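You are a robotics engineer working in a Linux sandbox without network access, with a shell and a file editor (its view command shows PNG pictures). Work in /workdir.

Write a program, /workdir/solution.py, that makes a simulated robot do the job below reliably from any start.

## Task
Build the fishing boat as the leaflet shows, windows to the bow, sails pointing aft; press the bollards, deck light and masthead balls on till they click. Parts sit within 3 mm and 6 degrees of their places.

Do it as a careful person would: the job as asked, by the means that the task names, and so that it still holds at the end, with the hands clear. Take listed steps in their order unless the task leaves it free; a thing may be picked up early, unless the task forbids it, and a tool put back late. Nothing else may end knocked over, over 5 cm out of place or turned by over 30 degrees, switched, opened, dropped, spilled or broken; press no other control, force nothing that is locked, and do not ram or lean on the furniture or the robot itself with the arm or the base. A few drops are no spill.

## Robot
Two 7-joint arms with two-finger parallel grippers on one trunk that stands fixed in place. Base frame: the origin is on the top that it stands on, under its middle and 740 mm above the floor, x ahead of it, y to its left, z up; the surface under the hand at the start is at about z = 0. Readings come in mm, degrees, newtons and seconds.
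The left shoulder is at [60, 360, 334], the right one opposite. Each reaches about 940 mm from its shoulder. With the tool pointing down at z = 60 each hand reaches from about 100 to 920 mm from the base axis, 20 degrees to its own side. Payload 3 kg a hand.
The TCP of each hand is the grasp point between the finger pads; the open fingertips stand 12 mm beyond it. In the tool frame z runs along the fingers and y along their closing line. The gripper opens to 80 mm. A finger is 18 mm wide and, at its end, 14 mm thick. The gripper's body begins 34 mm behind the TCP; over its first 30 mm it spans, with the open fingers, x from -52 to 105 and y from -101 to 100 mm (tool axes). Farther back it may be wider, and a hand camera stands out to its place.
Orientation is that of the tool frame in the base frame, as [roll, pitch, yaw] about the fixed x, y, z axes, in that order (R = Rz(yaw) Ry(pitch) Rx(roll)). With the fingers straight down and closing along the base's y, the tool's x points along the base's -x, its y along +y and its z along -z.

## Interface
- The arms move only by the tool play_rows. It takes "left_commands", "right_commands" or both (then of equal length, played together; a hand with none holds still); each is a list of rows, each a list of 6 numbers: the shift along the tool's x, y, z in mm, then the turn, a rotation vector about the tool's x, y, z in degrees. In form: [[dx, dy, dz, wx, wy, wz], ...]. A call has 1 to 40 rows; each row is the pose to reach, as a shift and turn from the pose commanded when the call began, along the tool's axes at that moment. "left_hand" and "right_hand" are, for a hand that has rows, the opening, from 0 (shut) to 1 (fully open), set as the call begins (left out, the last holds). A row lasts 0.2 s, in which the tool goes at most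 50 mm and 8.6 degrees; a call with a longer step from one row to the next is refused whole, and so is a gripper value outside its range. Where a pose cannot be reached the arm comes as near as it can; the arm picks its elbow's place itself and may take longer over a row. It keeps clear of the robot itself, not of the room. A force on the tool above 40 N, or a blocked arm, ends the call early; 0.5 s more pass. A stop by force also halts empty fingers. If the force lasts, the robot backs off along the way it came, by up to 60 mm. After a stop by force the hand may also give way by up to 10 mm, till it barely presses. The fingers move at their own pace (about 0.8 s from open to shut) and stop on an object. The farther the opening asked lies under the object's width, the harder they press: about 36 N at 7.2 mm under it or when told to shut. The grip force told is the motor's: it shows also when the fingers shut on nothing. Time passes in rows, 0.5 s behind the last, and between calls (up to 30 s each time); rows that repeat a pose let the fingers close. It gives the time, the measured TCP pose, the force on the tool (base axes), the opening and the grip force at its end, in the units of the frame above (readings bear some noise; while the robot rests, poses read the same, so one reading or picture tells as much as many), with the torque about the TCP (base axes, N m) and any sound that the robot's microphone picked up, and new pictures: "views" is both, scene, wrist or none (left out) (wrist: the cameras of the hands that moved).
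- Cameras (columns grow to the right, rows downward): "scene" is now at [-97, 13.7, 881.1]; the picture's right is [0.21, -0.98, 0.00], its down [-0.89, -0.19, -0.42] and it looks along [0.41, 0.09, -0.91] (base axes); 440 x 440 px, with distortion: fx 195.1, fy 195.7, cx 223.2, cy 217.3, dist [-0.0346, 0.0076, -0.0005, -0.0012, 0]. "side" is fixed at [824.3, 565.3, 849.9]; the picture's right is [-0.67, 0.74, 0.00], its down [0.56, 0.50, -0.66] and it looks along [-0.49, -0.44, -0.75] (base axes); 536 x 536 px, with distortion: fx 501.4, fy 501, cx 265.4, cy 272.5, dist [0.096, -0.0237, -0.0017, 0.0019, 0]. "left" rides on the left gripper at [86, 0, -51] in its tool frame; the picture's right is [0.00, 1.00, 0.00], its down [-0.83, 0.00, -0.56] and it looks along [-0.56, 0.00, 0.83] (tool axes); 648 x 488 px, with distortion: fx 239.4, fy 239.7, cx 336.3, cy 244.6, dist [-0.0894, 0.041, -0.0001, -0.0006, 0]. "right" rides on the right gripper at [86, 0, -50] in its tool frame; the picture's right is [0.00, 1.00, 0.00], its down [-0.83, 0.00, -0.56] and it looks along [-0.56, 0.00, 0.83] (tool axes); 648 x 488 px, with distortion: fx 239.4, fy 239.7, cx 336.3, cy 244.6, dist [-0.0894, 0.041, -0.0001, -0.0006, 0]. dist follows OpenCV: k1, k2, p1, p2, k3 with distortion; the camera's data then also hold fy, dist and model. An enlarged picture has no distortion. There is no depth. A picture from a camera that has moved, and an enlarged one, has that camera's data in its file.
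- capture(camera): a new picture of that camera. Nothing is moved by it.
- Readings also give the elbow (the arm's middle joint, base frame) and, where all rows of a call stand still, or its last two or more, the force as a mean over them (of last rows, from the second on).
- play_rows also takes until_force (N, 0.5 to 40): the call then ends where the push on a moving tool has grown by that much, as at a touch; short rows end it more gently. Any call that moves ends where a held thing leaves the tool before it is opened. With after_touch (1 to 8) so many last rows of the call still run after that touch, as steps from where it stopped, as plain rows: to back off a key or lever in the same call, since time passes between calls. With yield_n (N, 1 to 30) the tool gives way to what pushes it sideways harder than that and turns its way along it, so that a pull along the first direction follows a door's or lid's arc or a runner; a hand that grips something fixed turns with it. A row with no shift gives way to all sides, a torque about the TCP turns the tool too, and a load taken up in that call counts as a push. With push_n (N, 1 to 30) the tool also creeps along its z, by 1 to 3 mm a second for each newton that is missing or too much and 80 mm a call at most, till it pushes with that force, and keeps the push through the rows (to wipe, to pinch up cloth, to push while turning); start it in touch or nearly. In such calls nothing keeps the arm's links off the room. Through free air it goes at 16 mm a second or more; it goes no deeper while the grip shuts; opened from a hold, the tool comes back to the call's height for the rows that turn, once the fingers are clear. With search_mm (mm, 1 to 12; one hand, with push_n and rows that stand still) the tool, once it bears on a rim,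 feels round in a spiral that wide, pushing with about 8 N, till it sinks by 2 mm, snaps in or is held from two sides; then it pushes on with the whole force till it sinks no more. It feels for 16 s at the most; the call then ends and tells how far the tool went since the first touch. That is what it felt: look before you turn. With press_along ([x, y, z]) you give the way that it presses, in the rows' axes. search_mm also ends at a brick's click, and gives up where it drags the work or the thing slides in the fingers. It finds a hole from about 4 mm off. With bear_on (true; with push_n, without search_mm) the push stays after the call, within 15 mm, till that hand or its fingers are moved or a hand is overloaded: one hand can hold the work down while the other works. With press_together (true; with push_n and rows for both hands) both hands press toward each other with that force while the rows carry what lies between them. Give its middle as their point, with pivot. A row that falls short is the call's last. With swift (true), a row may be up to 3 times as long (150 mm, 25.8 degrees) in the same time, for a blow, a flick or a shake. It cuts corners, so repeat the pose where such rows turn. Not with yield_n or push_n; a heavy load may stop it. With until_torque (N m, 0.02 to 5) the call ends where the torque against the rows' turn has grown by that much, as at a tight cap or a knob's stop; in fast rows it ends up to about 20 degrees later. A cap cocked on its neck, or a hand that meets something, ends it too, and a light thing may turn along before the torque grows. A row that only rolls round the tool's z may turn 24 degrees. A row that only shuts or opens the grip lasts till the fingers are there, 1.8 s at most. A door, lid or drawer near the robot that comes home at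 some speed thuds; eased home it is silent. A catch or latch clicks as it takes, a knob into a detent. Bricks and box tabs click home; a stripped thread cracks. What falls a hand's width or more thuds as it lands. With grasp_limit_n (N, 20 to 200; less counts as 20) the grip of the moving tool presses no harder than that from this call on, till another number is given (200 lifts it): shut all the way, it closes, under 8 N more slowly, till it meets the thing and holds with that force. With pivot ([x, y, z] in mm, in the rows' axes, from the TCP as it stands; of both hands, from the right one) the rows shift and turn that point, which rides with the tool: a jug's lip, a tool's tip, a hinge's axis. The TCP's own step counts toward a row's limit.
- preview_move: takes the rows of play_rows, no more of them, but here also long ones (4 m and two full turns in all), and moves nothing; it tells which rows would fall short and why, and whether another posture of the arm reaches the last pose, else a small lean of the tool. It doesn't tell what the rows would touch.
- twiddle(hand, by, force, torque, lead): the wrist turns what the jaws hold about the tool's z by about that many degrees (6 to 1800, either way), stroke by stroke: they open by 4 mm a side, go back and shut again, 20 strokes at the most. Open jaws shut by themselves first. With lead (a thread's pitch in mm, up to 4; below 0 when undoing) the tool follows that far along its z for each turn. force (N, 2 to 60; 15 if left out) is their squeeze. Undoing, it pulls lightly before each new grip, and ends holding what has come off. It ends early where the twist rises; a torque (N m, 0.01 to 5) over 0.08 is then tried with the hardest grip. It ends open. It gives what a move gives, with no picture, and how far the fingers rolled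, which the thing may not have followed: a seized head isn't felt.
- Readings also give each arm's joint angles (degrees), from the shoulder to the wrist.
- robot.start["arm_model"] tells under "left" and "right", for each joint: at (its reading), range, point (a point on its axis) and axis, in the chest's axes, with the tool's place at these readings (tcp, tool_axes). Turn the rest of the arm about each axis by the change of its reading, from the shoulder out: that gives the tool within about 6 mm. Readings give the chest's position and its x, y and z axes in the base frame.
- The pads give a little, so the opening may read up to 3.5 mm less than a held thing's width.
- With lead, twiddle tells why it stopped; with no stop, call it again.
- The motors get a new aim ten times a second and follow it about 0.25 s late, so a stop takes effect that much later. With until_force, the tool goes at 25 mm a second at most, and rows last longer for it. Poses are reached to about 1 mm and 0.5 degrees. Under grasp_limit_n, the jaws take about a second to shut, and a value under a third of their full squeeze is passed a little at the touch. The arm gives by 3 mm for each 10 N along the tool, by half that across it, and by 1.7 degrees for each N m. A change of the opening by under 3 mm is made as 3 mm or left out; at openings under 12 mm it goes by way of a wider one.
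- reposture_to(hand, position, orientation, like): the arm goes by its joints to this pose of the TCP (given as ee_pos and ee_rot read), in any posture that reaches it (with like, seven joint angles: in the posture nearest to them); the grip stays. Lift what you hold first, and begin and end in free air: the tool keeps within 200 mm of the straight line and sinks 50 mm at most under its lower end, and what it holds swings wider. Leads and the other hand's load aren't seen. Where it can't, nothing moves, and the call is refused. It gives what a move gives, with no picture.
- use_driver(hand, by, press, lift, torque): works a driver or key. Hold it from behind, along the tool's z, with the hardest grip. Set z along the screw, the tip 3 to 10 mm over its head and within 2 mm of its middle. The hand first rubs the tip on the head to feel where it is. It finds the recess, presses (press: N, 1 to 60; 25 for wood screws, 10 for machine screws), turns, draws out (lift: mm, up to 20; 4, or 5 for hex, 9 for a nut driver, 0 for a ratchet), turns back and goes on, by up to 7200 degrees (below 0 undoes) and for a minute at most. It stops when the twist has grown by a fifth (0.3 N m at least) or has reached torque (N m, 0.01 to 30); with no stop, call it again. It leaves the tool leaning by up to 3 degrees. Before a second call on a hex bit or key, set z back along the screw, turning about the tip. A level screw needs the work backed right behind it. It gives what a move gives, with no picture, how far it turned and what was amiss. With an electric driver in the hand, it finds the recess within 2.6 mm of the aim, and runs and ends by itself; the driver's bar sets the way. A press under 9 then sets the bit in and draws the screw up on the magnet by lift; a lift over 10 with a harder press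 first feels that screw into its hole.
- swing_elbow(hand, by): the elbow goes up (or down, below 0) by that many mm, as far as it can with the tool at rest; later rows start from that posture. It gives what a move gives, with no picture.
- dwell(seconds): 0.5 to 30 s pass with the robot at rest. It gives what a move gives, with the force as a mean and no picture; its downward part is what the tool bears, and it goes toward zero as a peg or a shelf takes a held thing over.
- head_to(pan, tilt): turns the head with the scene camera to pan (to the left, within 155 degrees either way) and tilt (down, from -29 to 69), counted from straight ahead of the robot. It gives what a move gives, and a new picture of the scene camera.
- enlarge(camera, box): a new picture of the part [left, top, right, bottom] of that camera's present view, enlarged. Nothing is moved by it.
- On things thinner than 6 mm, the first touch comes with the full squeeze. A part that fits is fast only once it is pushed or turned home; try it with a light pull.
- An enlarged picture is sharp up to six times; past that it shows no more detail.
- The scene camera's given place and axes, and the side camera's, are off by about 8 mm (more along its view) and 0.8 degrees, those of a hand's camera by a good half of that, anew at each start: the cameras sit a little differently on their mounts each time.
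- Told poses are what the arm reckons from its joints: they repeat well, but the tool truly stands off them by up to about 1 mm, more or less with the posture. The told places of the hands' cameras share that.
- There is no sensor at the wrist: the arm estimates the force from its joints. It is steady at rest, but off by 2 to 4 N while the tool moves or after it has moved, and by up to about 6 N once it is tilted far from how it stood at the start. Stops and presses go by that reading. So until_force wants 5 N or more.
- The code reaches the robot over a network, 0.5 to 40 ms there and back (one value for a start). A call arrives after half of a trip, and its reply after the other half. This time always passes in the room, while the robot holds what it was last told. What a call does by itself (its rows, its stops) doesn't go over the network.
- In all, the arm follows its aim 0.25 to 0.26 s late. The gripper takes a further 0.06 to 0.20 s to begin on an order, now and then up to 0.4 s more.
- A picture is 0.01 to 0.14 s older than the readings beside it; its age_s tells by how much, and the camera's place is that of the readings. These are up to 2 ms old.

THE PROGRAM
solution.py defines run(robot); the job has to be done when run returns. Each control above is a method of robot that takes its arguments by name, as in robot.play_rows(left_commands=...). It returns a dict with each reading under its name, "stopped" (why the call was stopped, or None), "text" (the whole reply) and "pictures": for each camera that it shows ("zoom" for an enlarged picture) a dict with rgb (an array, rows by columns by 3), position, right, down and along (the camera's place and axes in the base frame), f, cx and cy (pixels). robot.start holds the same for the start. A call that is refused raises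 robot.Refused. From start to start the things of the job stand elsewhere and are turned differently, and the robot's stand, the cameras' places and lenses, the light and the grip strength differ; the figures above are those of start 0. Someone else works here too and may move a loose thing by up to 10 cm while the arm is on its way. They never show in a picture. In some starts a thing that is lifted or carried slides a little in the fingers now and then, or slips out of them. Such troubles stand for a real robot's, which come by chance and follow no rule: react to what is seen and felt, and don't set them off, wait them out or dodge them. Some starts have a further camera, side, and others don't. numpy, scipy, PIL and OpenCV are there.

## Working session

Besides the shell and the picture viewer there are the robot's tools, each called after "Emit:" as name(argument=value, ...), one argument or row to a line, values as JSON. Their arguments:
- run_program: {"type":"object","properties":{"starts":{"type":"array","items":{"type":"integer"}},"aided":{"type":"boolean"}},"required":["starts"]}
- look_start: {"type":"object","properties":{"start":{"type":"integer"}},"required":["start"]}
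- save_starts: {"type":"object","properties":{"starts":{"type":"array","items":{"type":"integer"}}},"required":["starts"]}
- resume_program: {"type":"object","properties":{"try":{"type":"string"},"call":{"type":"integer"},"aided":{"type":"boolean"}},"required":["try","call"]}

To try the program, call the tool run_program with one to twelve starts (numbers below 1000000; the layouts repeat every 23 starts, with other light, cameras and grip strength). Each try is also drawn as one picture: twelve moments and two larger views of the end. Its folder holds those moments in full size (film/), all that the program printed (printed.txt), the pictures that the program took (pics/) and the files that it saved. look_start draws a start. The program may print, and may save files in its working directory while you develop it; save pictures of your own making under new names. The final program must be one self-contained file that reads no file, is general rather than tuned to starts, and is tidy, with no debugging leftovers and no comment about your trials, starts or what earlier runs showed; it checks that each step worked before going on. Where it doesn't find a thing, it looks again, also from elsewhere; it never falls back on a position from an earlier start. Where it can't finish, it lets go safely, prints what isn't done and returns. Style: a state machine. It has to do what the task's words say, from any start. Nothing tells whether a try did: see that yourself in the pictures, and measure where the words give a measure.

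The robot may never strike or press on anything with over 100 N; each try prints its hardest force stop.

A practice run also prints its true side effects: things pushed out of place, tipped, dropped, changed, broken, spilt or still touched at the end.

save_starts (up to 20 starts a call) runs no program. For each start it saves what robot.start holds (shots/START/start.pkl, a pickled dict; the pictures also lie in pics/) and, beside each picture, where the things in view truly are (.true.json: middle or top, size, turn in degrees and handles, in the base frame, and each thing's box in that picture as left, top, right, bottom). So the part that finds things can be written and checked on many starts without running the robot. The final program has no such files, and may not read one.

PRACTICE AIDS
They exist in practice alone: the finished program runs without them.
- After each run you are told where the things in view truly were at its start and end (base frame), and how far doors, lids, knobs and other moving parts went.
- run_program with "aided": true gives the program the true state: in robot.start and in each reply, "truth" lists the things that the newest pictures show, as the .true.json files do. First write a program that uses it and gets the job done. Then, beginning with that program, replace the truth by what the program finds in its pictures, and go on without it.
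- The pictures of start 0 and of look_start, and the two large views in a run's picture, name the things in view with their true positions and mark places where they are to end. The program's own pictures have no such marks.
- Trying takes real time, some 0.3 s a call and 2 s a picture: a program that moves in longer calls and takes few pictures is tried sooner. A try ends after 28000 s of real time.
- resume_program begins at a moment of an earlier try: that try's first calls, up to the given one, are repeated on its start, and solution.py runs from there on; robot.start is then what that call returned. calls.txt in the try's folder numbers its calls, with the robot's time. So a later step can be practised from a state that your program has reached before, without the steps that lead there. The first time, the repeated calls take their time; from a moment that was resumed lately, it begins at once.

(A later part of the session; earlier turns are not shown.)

```bash
cd /workdir; python3 - <<'E'
import sys; sys.path.insert(0,'dev'); from ed import *
sub('i_scout.py','''        shifts = grid(span(14, 2), span(14, 2), [0.0])
        pose = search(view, shape, [thing.pose @ frame(yaw=yaw) for yaw in span(2, 1)], shifts, nearness(shifts, 0.01))
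''','''        reach, yaws = (14, span(2, 1)) if thing.evidence else (22, span(16, 1))
        shifts = grid(span(reach, 2), span(reach, 2), [0.0])
        pose = search(view, shape, [thing.pose @ frame(yaw=yaw) for yaw in yaws], shifts, nearness(shifts, 0.14 / reach))
''')
sub('j_builder.py','(self.lower(end, 4) or','(self.lower(end, 2.5) or')
E
python3 build.py dev/tail.py dev/opt.py; cat > dev/n20.py <<'E'
# tracking with no evidence: error against the truth
exec(open('/workdir/dev/ev.py').read())
for run in runs(*A):
    out=[]
    for e in [e for e in looks(run) if 'wide' in e['caller'] and ('calibrate' not in e['caller'] or 'scan' in e['caller'])][:9]:
        b,h,v=stage(e); W=b.world
        t=[t for t in truth_at(run,e['call']) if t['name']=='boat hull']
        o=f"{e['call']}:"
        for thing in (W.hull,W.rack,W.leaflet):
            p0=thing.pose; thing.evidence=0.0; r=b.scout.track(v,thing)
            o+=' -' if r is None else f" {'T' if r else 'F'}{gap(p0,thing.pose):.0f}/{wrap(yaw_of(thing.pose)-yaw_of(p0),360):.0f}"
        if t: o+=f" e{wrap(yaw_of(W.hull.pose)-t[0]['yaw'],360):.0f}"
        out.append(o)
    _print(run,' | '.join(out))
E
timeout 560 python3 dev/n20.py 37_153 37_160 37_146 37_147 37_150 37_155
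```

```text
37_153 17: T0/0 - - e-0 | 42: T0/0 T0/0 - e-0 | 45: T0/0 T0/0 T8/1 e-0 | 51: T0/0 - - e-0 | 61: T0/0 T0/0 - e-0 | 68: T6/8 T4/2 - e0 | 72: T3/7 T0/0 - e-0 | 82: T6/7 - - e-0 | 95: T6/7 - - e-0
37_160 16: T0/0 - - e-0 | 41: T0/0 T0/0 - e-0 | 49: T0/0 T0/0 T13/-0 e-0 | 54: - - T10/0 e-0 | 64: - - T0/0 e-0 | 67: - - - e-0 | 76: T0/0 T0/0 - e-0 | 88: T0/0 T0/0 - e0 | 94: - T0/0 - e0
37_146 16: T0/0 - - e-0 | 35: T0/0 T12/0 - e-0 | 40: T0/0 T0/0 T10/2 e-0 | 46: - - - e-0 | 54: - - - e-0 | 61: T0/0 T0/0 T0/0 e-0 | 63: - - - e-0 | 70: T0/0 - - e-0 | 79: - T0/0 T0/0 e-0
37_147 16: T0/0 - - e-0 | 42: T0/0 T4/-2 - e-0 | 45: T0/0 T0/0 - e-0 | 50: - - - e-0 | 60: - - - e-0 | 79: - - - e-0 | 89: T0/0 - - e-0 | 106: - - - e-0 | 119: T0/0 T0/0 - e-0
37_150 16: T0/0 - - e0 | 40: T0/0 T12/-1 - e0 | 43: T0/0 T0/0 T13/2 e0 | 47: - T0/0 T10/-0 e0 | 54: - - - e0 | 65: T0/0 T0/0 - e0 | 79: - - - e0 | 90: T0/0 T0/0 - e0 | 113: T0/0 T0/0 - e0
37_155 16: T0/0 - - e0 | 41: T0/0 T22/9 - e0 | 45: T0/0 T23/9 T0/0 e0 | 51: - - - e0 | 56: T0/0 - - e0 | 63: - - - e0 | 76: T0/0 - - e0 | 90: - - - e0 | 101: T1/0 T23/9 - e1
```

```bash
cd /workdir; grep "track: rack" runs/037_start155/log.txt | awk '{k=$5$6$10; if(k!=l)print; l=k}' | cut -c1-100; python3 dev/n18.py 37_153 139 147 157 160 168 176
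```

```text
[41]   track: rack True (278.56 387.35 -0.00 | yaw -113.5 lean 0.0) 0.1s
[176]   track: rack True (266.48 397.21 -0.00 | yaw -110.0 lean 0.0) 0.1s
[434]   track: rack True (255.11 394.55 -0.00 | yaw -105.9 lean 0.0) 0.1s
[613]   track: rack True (258.82 394.54 -0.00 | yaw -104.9 lean 0.0) 0.1s
```

View /workdir/v/a.png

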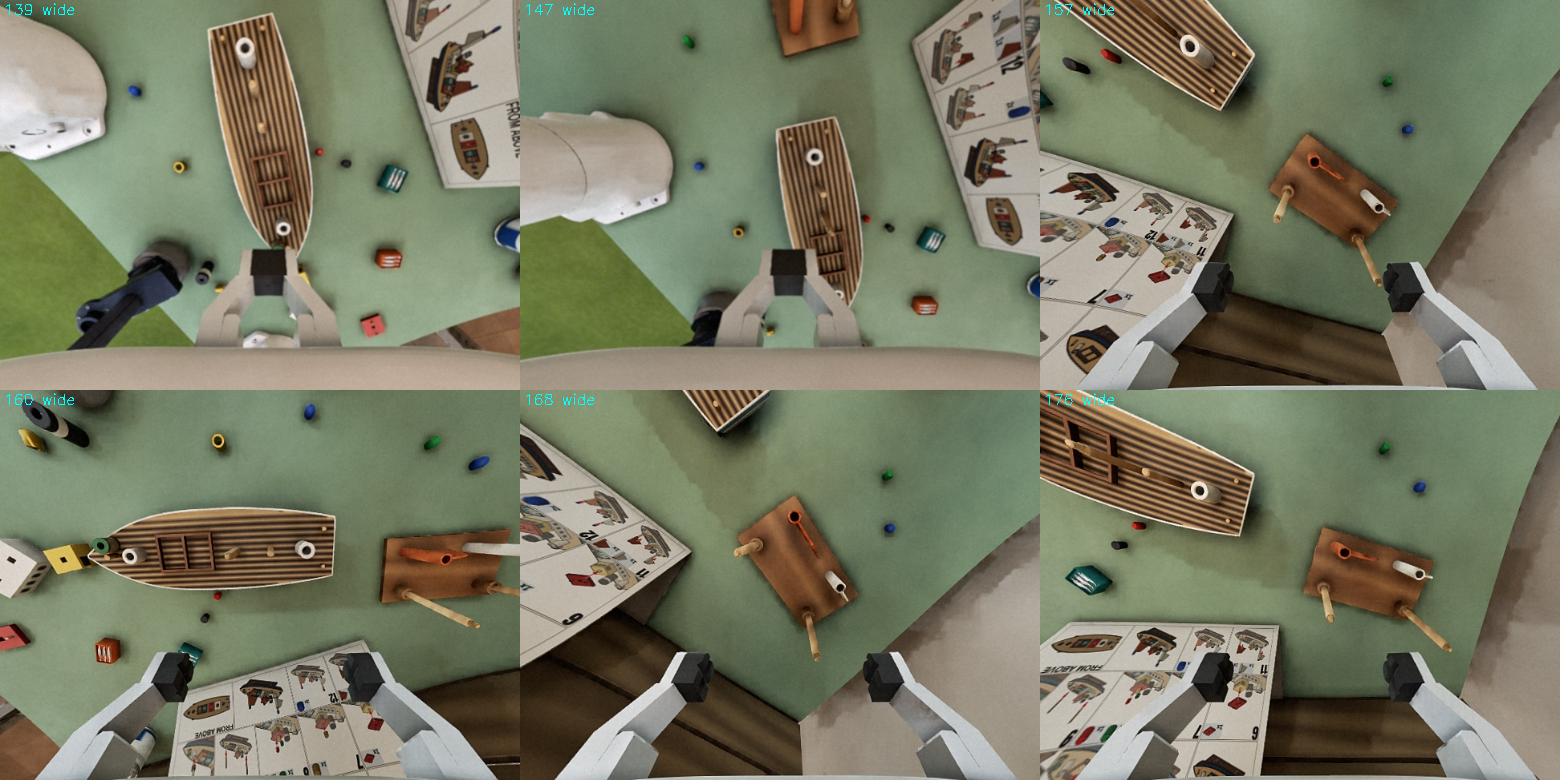

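```bash
cd /workdir; for s in 144 145 158 149 154; do echo == $s; grep -E "BLOCKED|EXC|STOPPED|FORCED|Not done" runs/037_start$s/log.txt | cut -c1-130 | head -9; done; bash dev/seg.sh 37_145 200 330 "==|transfer|find_again|identify" | head -50
```

```text
== 144
[475] FORCED DROP aft mast (285.10 226.31 122.52 | yaw -29.7 lean 0.5)
[477] BLOCKED a part slipped in the left hand
[598] FORCED DROP fore masthead ball (287.64 -11.03 242.11 | yaw -14.5 lean 0.1)
[600] BLOCKED a part slipped in the right hand
[716] BLOCKED a part is nowhere to be seen
[803] BLOCKED no free way for the left arm
[815] BLOCKED no free way for the left arm
[828] BLOCKED a part is nowhere to be seen
[952] BLOCKED a part is nowhere to be seen
== 145
[156] FORCED DROP orange fish load (317.36 -134.64 139.98 | yaw -47.6 lean 8.1)
[158] BLOCKED a part slipped in the left hand
Not done: orange fish load, teal fish load, deckhouse, smokestack, wheelhouse, cabin roof, deck light, red side lamp, green side l
== 158
[273] FORCED DROP wheelhouse (359.14 -290.73 87.56 | yaw -16.5 lean 20.9)
[275] BLOCKED a part slipped in the right hand
[391] BLOCKED a part is nowhere to be seen
[706] BLOCKED a part is nowhere to be seen
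Not done: wheelhouse, cabin roof, deck light, red side lamp, green side lamp, fore mast, aft mast, mast collar, orange sail, white
== 149
[294] FORCED DROP cabin roof (257.32 92.20 169.88 | yaw 91.1 lean 0.1)
[296] BLOCKED a part slipped in the right hand
[476] FORCED DROP orange sail (458.94 185.55 230.04 | yaw -93.1 lean 25.8)
[478] BLOCKED a part slipped in the right hand
[495] BLOCKED the grip missed the part
[514] BLOCKED the grip missed the part
[529] BLOCKED the grip missed the part
[545] BLOCKED the grip missed the part
[564] BLOCKED the grip missed the part
== 154
   [303] STOPPED reposture_to stopped (right hand): the held thing left the tool; the commanded pose is now the measured one
[303] BLOCKED a part slipped in the right hand
[321] FORCED DROP cabin roof (284.57 33.22 230.24 | yaw 90.1 lean 0.2)
[323] BLOCKED a part slipped in the left hand
[341] BLOCKED a part slipped in the right hand
[547] FORCED DROP orange sail (282.72 312.55 81.65 | yaw -112.7 lean 1.3)
[549] BLOCKED a part slipped in the right hand
   [567] STOPPED reposture_to stopped (right hand): the held thing left the tool; the commanded pose is now the measured one
[567] BLOCKED a part slipped in the right hand
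[203] identify: [327.9 475.2 24. ] r58 STRANGER
[204] identify: [269.5 494.1 24. ] r32
[204] == search orange fish load t=332 m333
[204] == plan orange fish load t=332 m333
[204] transfer: NONE
[204] transfer: ASIDE orange fish load left cost 16.3 (pick 12.2 place 4.1) w44/64 grip [-16.6 0 21.1][0, 2, 0, 13, 1, 7] tilt 88 slant 13/51 q [ 76. 52. -101. 169. 68. 68. -1
[204] transfer: right cost 2.8 (pick 1.4 place 0.8) w44/56 grip [ 0 0. 23.] tilt 0 slant 0/0 q [ 56. 57. 3. 64. -3. 58. -121.] -> [ 58. 0 0 153. 0 26. -33.] z 85 idle 0
[204] == approach orange fish load t=332 m333
[211] find_again: None
[211] == search orange fish load t=359 m333
[218] identify: [326.1 477.6 24. ] r57 STRANGER
[219] identify: [267.8 486.4 24. ] r40
[219] == search orange fish load t=371 m333
[219] == plan orange fish load t=371 m333
[219] transfer: NONE
[219] transfer: ASIDE orange fish load left cost 18.5 (pick 13.8 place 4.8) w44/60 grip [-16.6 0 21.4][0, 0, 0, 1, 0, 8] tilt 90 slant 1/53 q [-109. 17. 84. 155. 144. -29. -19
[219] transfer: right cost 2.8 (pick 1.4 place 0.8) w44/56 grip [ 0 0. 23.] tilt 0 slant 0/0 q [ 56. 57. 3. 64. -3. 58. -121.] -> [ 58. 0 0 153. 0 26. -33.] z 85 idle 0
[219] == approach orange fish load t=371 m333
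[226] find_again: None
[226] == search orange fish load t=407 m333
[232] identify: [326.6 476.3 24. ] r56 STRANGER
[233] identify: [270.4 494.2 24. ] r31
[233] == search orange fish load t=420 m333
[233] == plan orange fish load t=420 m333
[233] transfer: NONE
[233] transfer: ASIDE orange fish load left cost 18.6 (pick 13.5 place 5.1) w44/62 grip [-10.8 0 20.2][0, 1, 0, 2, 0, 8] tilt 89 slant 2/52 q [-103. 15. 76. 154. 149. -26. -20
[233] transfer: right cost 2.8 (pick 1.4 place 0.8) w44/56 grip [ 0 0. 23.] tilt 0 slant 0/0 q [ 56. 57. 3. 64. -3. 58. -121.] -> [ 58. 0 0 153. 0 26. -33.] z 85 idle 0
[233] == approach orange fish load t=420 m333
[242] find_again: None
[242] == search orange fish load t=452 m333
[249] identify: [327.6 476.4 24. ] r55 STRANGER
[250] identify: [267.9 488. 24. ] r38
[250] == search orange fish load t=464 m333
[250] == plan orange fish load t=464 m333
[250] transfer: NONE
[250] transfer: ASIDE orange fish load left cost 17.6 (pick 13.5 place 4.0) w44/77 grip [-16.6 0 20.9][-2, 7, 0, 11, 2, 17] tilt 91 slant 12/53 q [ 84. 37. -107. 170. 55. 52. 
[250] transfer: right cost 2.8 (pick 1.4 place 0.8) w44/56 grip [ 0 0. 23.] tilt 0 slant 0/0 q [ 56. 57. 3. 64. -3. 58. -121.] -> [ 58. 0 0 153. 0 26. -33.] z 85 idle 0
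[250] == approach orange fish load t=464 m333
[259] find_again: None
[259] == search orange fish load t=494 m333
[266] identify: [325.6 479.2 24. ] r54 STRANGER
[267] identify: [269.5 492.4 24. ] r32
[267] == search orange fish load t=509 m333
[267] == plan orange fish load t=509 m333
[267] transfer: NONE
[267] transfer: ASIDE orange fish load left cost 16.8 (pick 12.8 place 4.0) w44/71 grip [-16.6 0 21.2][-1, 6, 0, 11, 1, 7] tilt 91 slant 11/53 q [ 82. 43. -105. 170. 62. 57. -
[267] transfer: right cost 2.8 (pick 1.4 place 0.8) w44/56 grip [ 0 0. 23.] tilt 0 slant 0/0 q [ 56. 57. 3. 64. -3. 58. -121.] -> [ 58. 0 0 153. 0 26. -33.] z 85 idle 0
[267] == approach orange fish load t=509 m333
[275] find_again: None
[275] == search orange fish load t=542 m333
```

```bash
cd /workdir; grep -E "identify|examine" runs/037_start145/log.txt | awk -F'[][]' '$2>=158 && $2<=205' | cut -c1-150 | head -40;  python3 dev/tt.py 37_145 150 200 "orange fish load"; python3 dev/tt.py 37_158 270 300 "wheelhouse" "cabin roof"; grep -E "identify|examine" runs/037_start158/log.txt | awk -F'[][]' '$2>=275 && $2<=290' | cut -c1-150 | head -20
```

```text
[162]   examine: orange fish load (490.58 -180.30 0.00 | yaw 12.0 lean 0.0) cover 0.77 share 0.21 0.9s
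[162]   identify: [ 483.9 -180.2   12. ] r29 STRANGER 1.1s
[163]   identify: [309.1  -7.8  74. ] r6 STRANGER 0.0s
[164]   identify: [265.8  -2.9  74. ] r5 STRANGER 0.3s
[165]   examine: orange fish load (347.91 363.81 27.90 | yaw -18.8 lean 90.0) cover 0.51 share 0.27 1.2s
[165]   identify: [309.4 333.7  24. ] r48 STRANGER 1.3s
[169]   examine: orange fish load (348.50 365.15 33.80 | yaw 100.8 lean 90.0) cover 0.56 share 0.39 1.0s
[169]   identify: [313.5 373.9  24. ] r85 STRANGER 1.4s
[176]   identify: [265.2  14.4  74. ] r22 STRANGER 0.3s
[177]   examine: orange fish load (347.30 369.34 27.90 | yaw 175.1 lean 90.0) cover 0.55 share 0.58 1.2s
[177]   identify: [297.6 348.7  24. ] r68  1.5s
[183]   examine: orange fish load (353.04 375.40 27.90 | yaw -64.8 lean 90.0) cover 0.30 share 0.17 0.7s
[188]   examine: orange fish load (257.91 499.81 27.90 | yaw 1.5 lean 90.0) cover 0.52 share 0.59 0.7s
[188]   identify: [318.9 456.2  24. ] r70  0.9s
[203]   examine: orange fish load (292.79 493.89 27.90 | yaw 41.7 lean 90.0) cover 0.50 share 0.21 0.6s
[203]   identify: [327.9 475.2  24. ] r58 STRANGER 0.8s
[204]   examine: orange fish load (281.89 496.64 27.90 | yaw -13.8 lean 90.0) cover 0.70 share 0.74 0.5s
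[204]   identify: [269.5 494.1  24. ] r32  0.6s
37_145 150 orange f [345, -301, 12] y32 t0 | 155 orange f [344, -301, 86] y32 t0 | 156 orange f [319, -133, 152] y-48 t8 | 157 orange f [492, -179, 19] y-171 t145
37_158 270 wheelhou [244, -491, 16] y20 t0 | 270 cabin ro [513, -248, 8] y-16 t0 | 272 wheelhou [243, -491, 91] y20 t0 | 273 wheelhou [353, -291, 103] y-16 t21 | 274 wheelhou [467, -270, 21] y-145 t15
[279]   examine: wheelhouse (471.07 -270.08 0.00 | yaw 29.3 lean 0.0) cover 0.85 share 0.27 1.5s
[279]   examine: deck light (479.30 -299.11 7.90 | yaw -103.4 lean 90.0) cover 0.45 share 0.30 1.9s
[279]   examine: red side lamp (501.69 -242.83 0.00 | yaw -0.0 lean 0.0) cover 0.32 share 0.12 0.0s
[279]   examine: mast collar (477.23 -248.37 -0.00 | yaw 0.0 lean 0.0) cover 0.43 share 0.16 0.1s
[279]   identify: [ 465.9 -269.8   12. ] r36 STRANGER 3.7s
[280]   identify: [ 664.4 -475.1   12. ] r23 STRANGER 0.8s
[281]   identify: [219.9   7.6  74. ] r12 STRANGER 0.6s
[282]   identify: [259.   -8.4 100. ] r4 STRANGER 0.6s
[285]   examine: wheelhouse (470.76 -272.16 0.00 | yaw 23.1 lean 0.0) cover 0.83 share 0.24 1.5s
[285]   examine: cabin roof (505.73 -252.41 0.00 | yaw 72.1 lean 0.0) cover 0.43 share 0.18 0.2s
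[285]   examine: deck light (480.79 -246.00 7.90 | yaw -136.7 lean 90.0) cover 0.52 share 0.33 1.9s
[285]   examine: red side lamp (517.76 -273.00 0.00 | yaw 0.0 lean 0.0) cover 0.40 share 0.23 0.1s
[285]   examine: mast collar (453.50 -263.03 0.00 | yaw 0.0 lean 0.0) cover 0.35 share 0.14 0.1s
[285]   identify: [ 474.9 -274.8   12. ] r45 STRANGER 3.9s
```

```bash
cd /workdir; cat > dev/n18.py <<'E'
# n18.py RUN:call... : raw looks
exec(open('/workdir/dev/ev.py').read())
ims=[]
for a in A:
    run,c=a.split(':'); e=at(run,int(c)); b,h,v=stage(e)
    im=cv2.cvtColor(np.clip(v.rgb,0,255).astype(np.uint8),cv2.COLOR_RGB2BGR)
    im=cv2.resize(im,(440,330)); cv2.putText(im,f'{a} {e["caller"][-2]}',(3,14),0,.5,(255,255,0),1); ims.append(im)
sheet(ims,min(3,len(ims)))
E
python3 dev/n5.py 37_149 480 500; python3 dev/n5.py 37_154 565 620; bash dev/seg.sh 37_149 482 497; bash dev/seg.sh 37_154 549 600 "==|transfer|find_again|identify|BLOCKED|triang"; python3 dev/tt.py 37_154 540 700 "orange sail"
```

```text
[(482, ['look_at_pegs', 'close_view']), (485, ['w', 'identify']), (489, ['find_again', 'close_view']), (491, ['take', 'close_view']), (493, ['take', 'close_view']), (500, ['w', 'identify'])]
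[(572, ['look_at_pegs', 'close_view']), (573, ['w', 'identify']), (574, ['w', 'identify']), (575, ['w', 'identify']), (580, ['w', 'identify']), (581, ['find_again', 'close_view']), (585, ['look_at_pegs', 'close_view']), (586, ['w', 'identify']), (587, ['w', 'identify']), (588, ['w', 'identify']), (593, ['w', 'identify']), (594, ['w', 'identify']), (599, ['find_again', 'close_view']), (601, ['take', 'close_view']), (605, ['find_again', 'close_view']), (607, ['take', 'close_view']), (611, ['find_again', 'close_view']), (616, ['look_at_pegs', 'close_view']), (617, ['w', 'identify']), (618, ['w', 'identify'])]
[482] measure_fitted: 1 cover 0.58 share 0.12 off [-25.77, -37.6, -84.97] [0, 0.6, -10.1]
[482] == search orange sail t=625 m344
[482] next_target: [260. 110. 0.] missing ['orange sail']
[485] identify: [367. -22.3 12. ] r65
[485] == search orange sail t=631 m344
[485] == plan orange sail t=631 m344
[485] transfer: NONE
[485] transfer: ASIDE orange sail right cost 37.6 (pick 25.5 place 12.1) w51/71 grip [-15.9 -14.1 71.4][0, -1, 0, -10, 1, -17] tilt 97 slant 10/7 q [ 30. 16. 19. 138. 5. 33. -
[485] transfer: right cost 23.3 (pick 6.4 place 16.9) w51/63 grip [-16.9 -7.4 71. ] tilt 90 slant 0/90 q [ 49. 7. -23. 156. 10. 18. 106.] -> [ 47. 28. -2. 104. 15. 138. 10.] z
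[485] transfer: left cost 7.1 (pick 3.9 place 2.5) w16/28 grip [ 0 0 86.] tilt 0 slant 0/0 q [ 111. -20. -45. 136. -16. 59. -162.] -> [ 56. -14. 8. 137. 2. 57. -27.] z 187 idl
[485] == approach orange sail t=631 m344
[487] r rows1 [0. 0 0. 0 0. 0.] right_hand=0.89 -> [358.8, 7.6, 95.7] F [1.3, 0.1, -1.8] w 71.4 0
[489] find_again: (403.11 -51.39 7.98 | yaw 24.2 lean 90)
[489] == take orange sail t=652 m344
[490] r rows4 [ 5.8 -4.8 39.5 -0.2 0.5 -0.9] uf=10 -> [358.9, 6.7, 55.5] F [0.9, 0.3, -0.3] w 71.4 0.1
[491] triangulate: 2 (402.90 -51.26 7.61 | yaw 24.2 lean 90) [78.12, -0.57, 39.46]
[492] r rows8 [ 3.9 -5.1 34.7 0.3 -0.1 0 ] uf=10 -> [359.6, 6.7, 20.6] F [1.0, 0.4, -0.3] w 71.4 0.1
[493] triangulate: 3 (402.85 -51.20 7.50 | yaw 24.1 lean 90) [73.22, 4.96, 5.76]
[494] r rows1 [0. 0 0. 0 0. 0.] right_hand=0 -> [359.6, 6.6, 21.1] F [0.6, -0.6, 0.8] w 14.2 38.9
[495] r rows1 [0. 0 0. 0 0. 0.] right_hand=0.89 -> [359.5, 6.6, 20.1] F [0.7, 0, -0.4] w 71.0 0
[495] BLOCKED the grip missed the part
[495] == recover orange sail t=660 m344
[496] r rows7 [ -8.9 9.6 -74.7 0 0. 0 ] -> [359.3, 6.4, 96.5] F [1.5, -0.1, -2.4] w 71.0 0
[496] == search orange sail t=662 m344
[496] == plan orange sail t=662 m344
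[496] transfer: NONE
[496] transfer: ASIDE orange sail right cost 35.3 (pick 23.3 place 11.9) w51/72 grip [-16.4 -14.1 70.6][0, -1, 0, -9, 1, -19] tilt 94 slant 9/4 q [ 51. 16. -1. 137. 9. 35. -91
[496] transfer: left cost 23.7 (pick 5.9 place 17.0) w51/63 grip [-16.9 -7.4 71. ] tilt 90 slant 0/90 q [ 59. 42. -2. 94. 2. 44. -65.] -> [ 51. 39. -2. 86. 40. 138. 30.] z 172
[496] transfer: right cost 6.7 (pick 3.3 place 3.4) w16/28 grip [ 0 0. 86.] tilt 0 slant 0/0 q [ 55. -31. 2. 152. 1. 59. -185.] -> [ 60. -31. -3. 152. -2. 59. -33.] z 187 idle
[496] == approach orange sail t=662 m344
[549] BLOCKED a part slipped in the right hand
[549] == recover orange sail t=724 m344
[551] == search orange sail t=725 m344
[555] == search orange sail t=728 m344
[555] == plan orange sail t=728 m344
[555] transfer: right cost 7.5 (pick 3.8 place 3.6) w16/28 grip [ 0.2 0 86. ] tilt 2 slant 0/2 q [ 27. 64. 68. 82. -60. 74. 30.] -> [ 47. -39. 0 158. 2. 59. -44.] z 187 idle 0
[555] == approach orange sail t=728 m344
[560] find_again: (283.08 313.06 12.02 | yaw -110.8 lean 2.1)
[560] == take orange sail t=738 m344
[562] triangulate: 2 (283.05 312.99 12.28 | yaw -110.8 lean 2.1) [2.96, -0.17, 120.42]
[564] triangulate: 3 (283.17 312.99 12.22 | yaw -110.7 lean 2.0) [3.35, -0.54, 86.63]
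[566] == carry orange sail t=748 m344
[567] BLOCKED a part slipped in the right hand
[567] == recover orange sail t=750 m344
[568] == search orange sail t=750 m344
[573] identify: [236.1 246.2 12. ] r56
[574] identify: [279.4 218.8 12. ] r8 STRANGER
[575] identify: [210. 261.2 12. ] r5
[575] == search orange sail t=754 m344
[575] == plan orange sail t=754 m344
[575] transfer: NONE
[575] transfer: ASIDE orange sail right cost 25.8 (pick 13.5 place 12.3) w51/66 grip [-16.8 -9.3 67.5][0, 0, 0, 2, 0, 6] tilt 91 slant 3/1 q [ 49. 41. 26. 102. -21. 42. -179.]
[575] transfer: right cost 22.4 (pick 7.5 place 14.9) w51/63 grip [-16.8 -8.6 72. ] tilt 75 slant 15/75 q [49. 51. 3. 74. 3. 69. 19.] -> [ -5. -86. 75. 155. -144. -23. -139.] 
[575] == approach orange sail t=754 m344
[580] identify: [218.5 205. 12. ] r31 STRANGER
[581] find_again: None
[581] == search orange sail t=784 m344
[586] identify: [235.8 246.4 12. ] r58
[587] identify: [279.6 225. 12. ] r17 STRANGER
[588] identify: [209. 262.7 12. ] r7
[588] == search orange sail t=792 m344
[588] == plan orange sail t=792 m344
[588] transfer: NONE
[588] transfer: ASIDE orange sail right cost 48.8 (pick 35.7 place 13.0) w51/77 grip [-16.5 -14.3 67.7][0, 0, 0, -7, -2, 35] tilt 92 slant 8/2 q [ 78. 31. -6. 116. -2. 27. 111
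[588] transfer: right cost 22.8 (pick 5.5 place 17.3) w51/63 grip [-16.9 -7.4 71. ] tilt 90 slant 0/90 q [ 51. 43. 1. 92. -1. 45. -157.] -> [ 42. 24. -2. 109. 8. 137. 5.] z 17
[588] transfer: left cost 6.7 (pick 3.0 place 2.5) w16/28 grip [ 0 0 86.] tilt 0 slant 0/0 q [ 74. -3. -9. 125. -1. 58. -175.] -> [ 61. -3. 4. 125. 0 58. -26.] z 187 idle 0
[588] == approach orange sail t=792 m344
[593] identify: [259.4 266.6 12. ] r25
[594] identify: [203.5 215.6 12. ] r15 STRANGER
[594] == search orange sail t=822 m344
[594] == plan orange sail t=822 m344
[594] transfer: right cost 10.3 (pick 8.1 place 2.1) w51/63 grip [-16.9 7.4 71. ] tilt 90 slant 0/90 q [ 51. 35. 25. 112. -23. 38. 92.] -> [ 28. 17. -2. 122. 38. 125. 24.] z 1
[594] == approach orange sail t=822 m344
[599] find_again: (285.94 216.16 7.98 | yaw -90.5 lean 90)
[599] == take orange sail t=829 m344
37_154 540 orange s [298, 346, 54] y-113 t1 | 547 orange s [297, 346, 123] y-113 t1 | 566 orange s [297, 347, 128] y-111 t2 | 567 orange s [238, 252, 17] y-94 t85
```

```bash
cd /workdir; python3 dev/n18.py 37_145:162 37_158:279 37_145:204 37_149:489 37_149:493 37_149:500 37_154:573 37_154:599 37_154:601
```

```text
(no output)
```

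View /workdir/v/a.png

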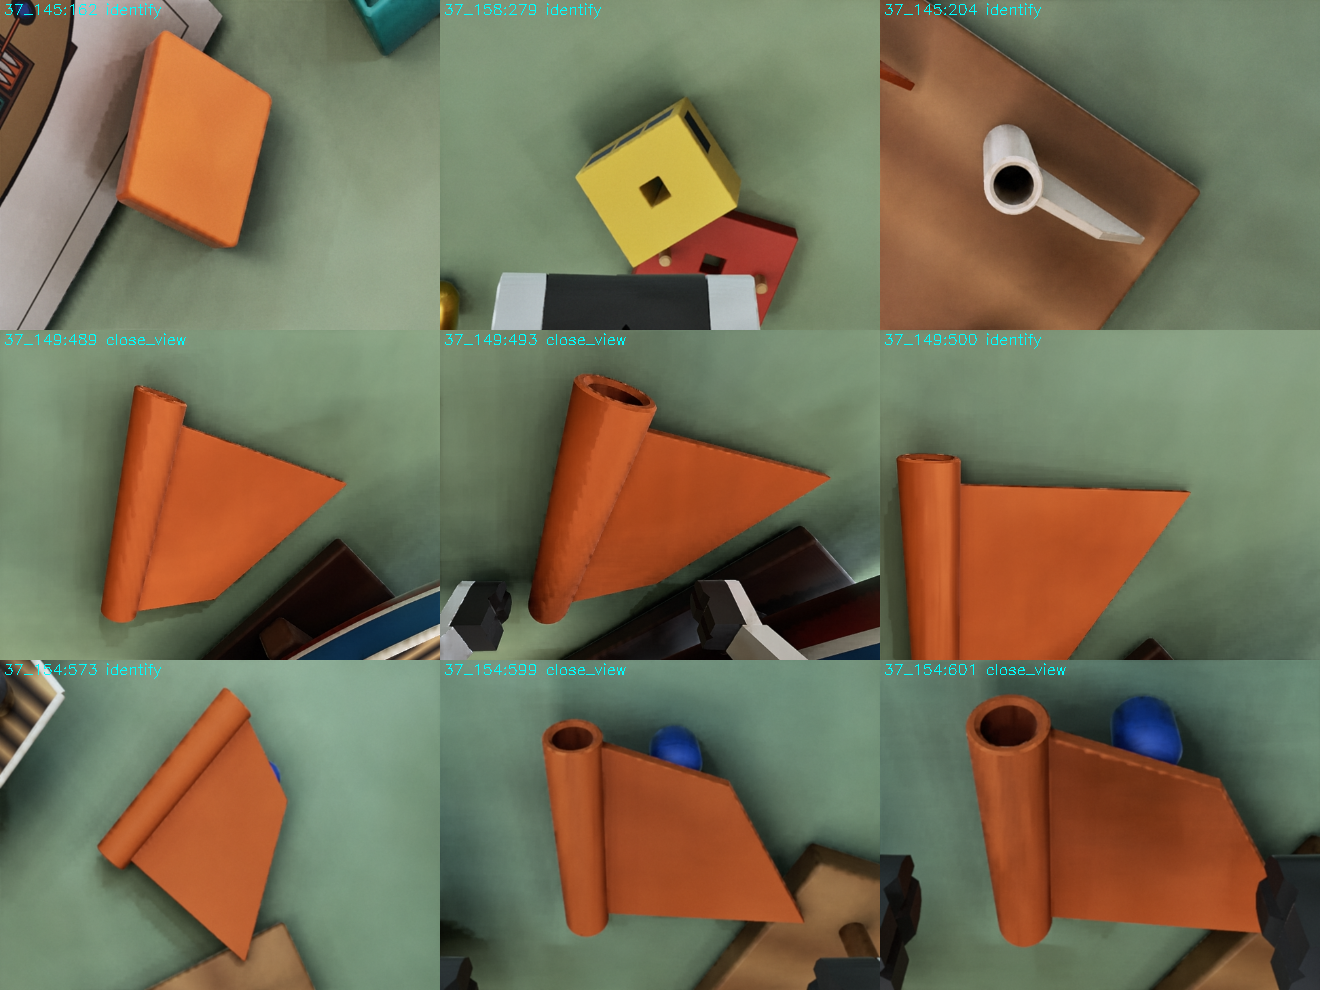

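```bash
cd /workdir; python3 - <<'E'
import glob,re,os
n=0;hit=0
for d in sorted(glob.glob('runs/0[23]*')):
    k=int(os.path.basename(d)[:3])
    if k<27 or not os.path.exists(d+'/log.txt'): continue
    L=open(d+'/log.txt').read().split('\n'); n+=1
    st='';forced=-9;out=[]
    for l in L:
        m=re.match(r'\s*\[(\d+)\] (.*)',l)
        if not m: continue
        c=int(m[1])
        if m[2].startswith('== '): st=m[2][3:].split(' t=')[0]
        if 'FORCED' in l: forced=c
        if 'BLOCKED a part slipped' in l and c-forced>4: out.append(f'{c} {st}')
    if out: hit+=1; print(os.path.basename(d),'FAIL' if any('Not done' in l for l in L) else 'ok','; '.join(out)[:200])
print(n,hit)
E
```

```text
029_start21 ok 205 carry deckhouse
029_start4 ok 288 take wheelhouse; 369 take deck light
030_start10 FAIL 255 carry wheelhouse
030_start13 FAIL 293 take cabin roof; 388 take mast collar; 427 carry mast collar
030_start14 FAIL 338 take deckhouse; 486 carry deck light; 629 take fore mast
030_start15 FAIL 67 take winch drum; 266 take deckhouse; 578 take mast collar
030_start16 FAIL 643 carry white sail
031_start53 ok 254 take smokestack
031_start63 FAIL 602 take orange sail; 844 take orange sail; 934 take white sail
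031_start64 FAIL 185 carry orange fish load; 269 take deckhouse; 603 carry white sail
034_start73 FAIL 279 carry wheelhouse
034_start77 ok 329 take wheelhouse
035_start21 ok 180 take teal fish load; 1759 lift_off aft mast
035_start73 FAIL 183 take teal fish load; 324 take wheelhouse; 386 take cabin roof
035_start96 ok 632 take mast collar
036_start73 ok 278 carry wheelhouse; 337 take cabin roof
036_start96 ok 356 take deck light; 806 take mast collar
037_start147 ok 231 take teal fish load
037_start154 FAIL 303 carry cabin roof; 341 take deck light; 567 carry orange sail
037_start157 ok 380 take deck light
91 20
```

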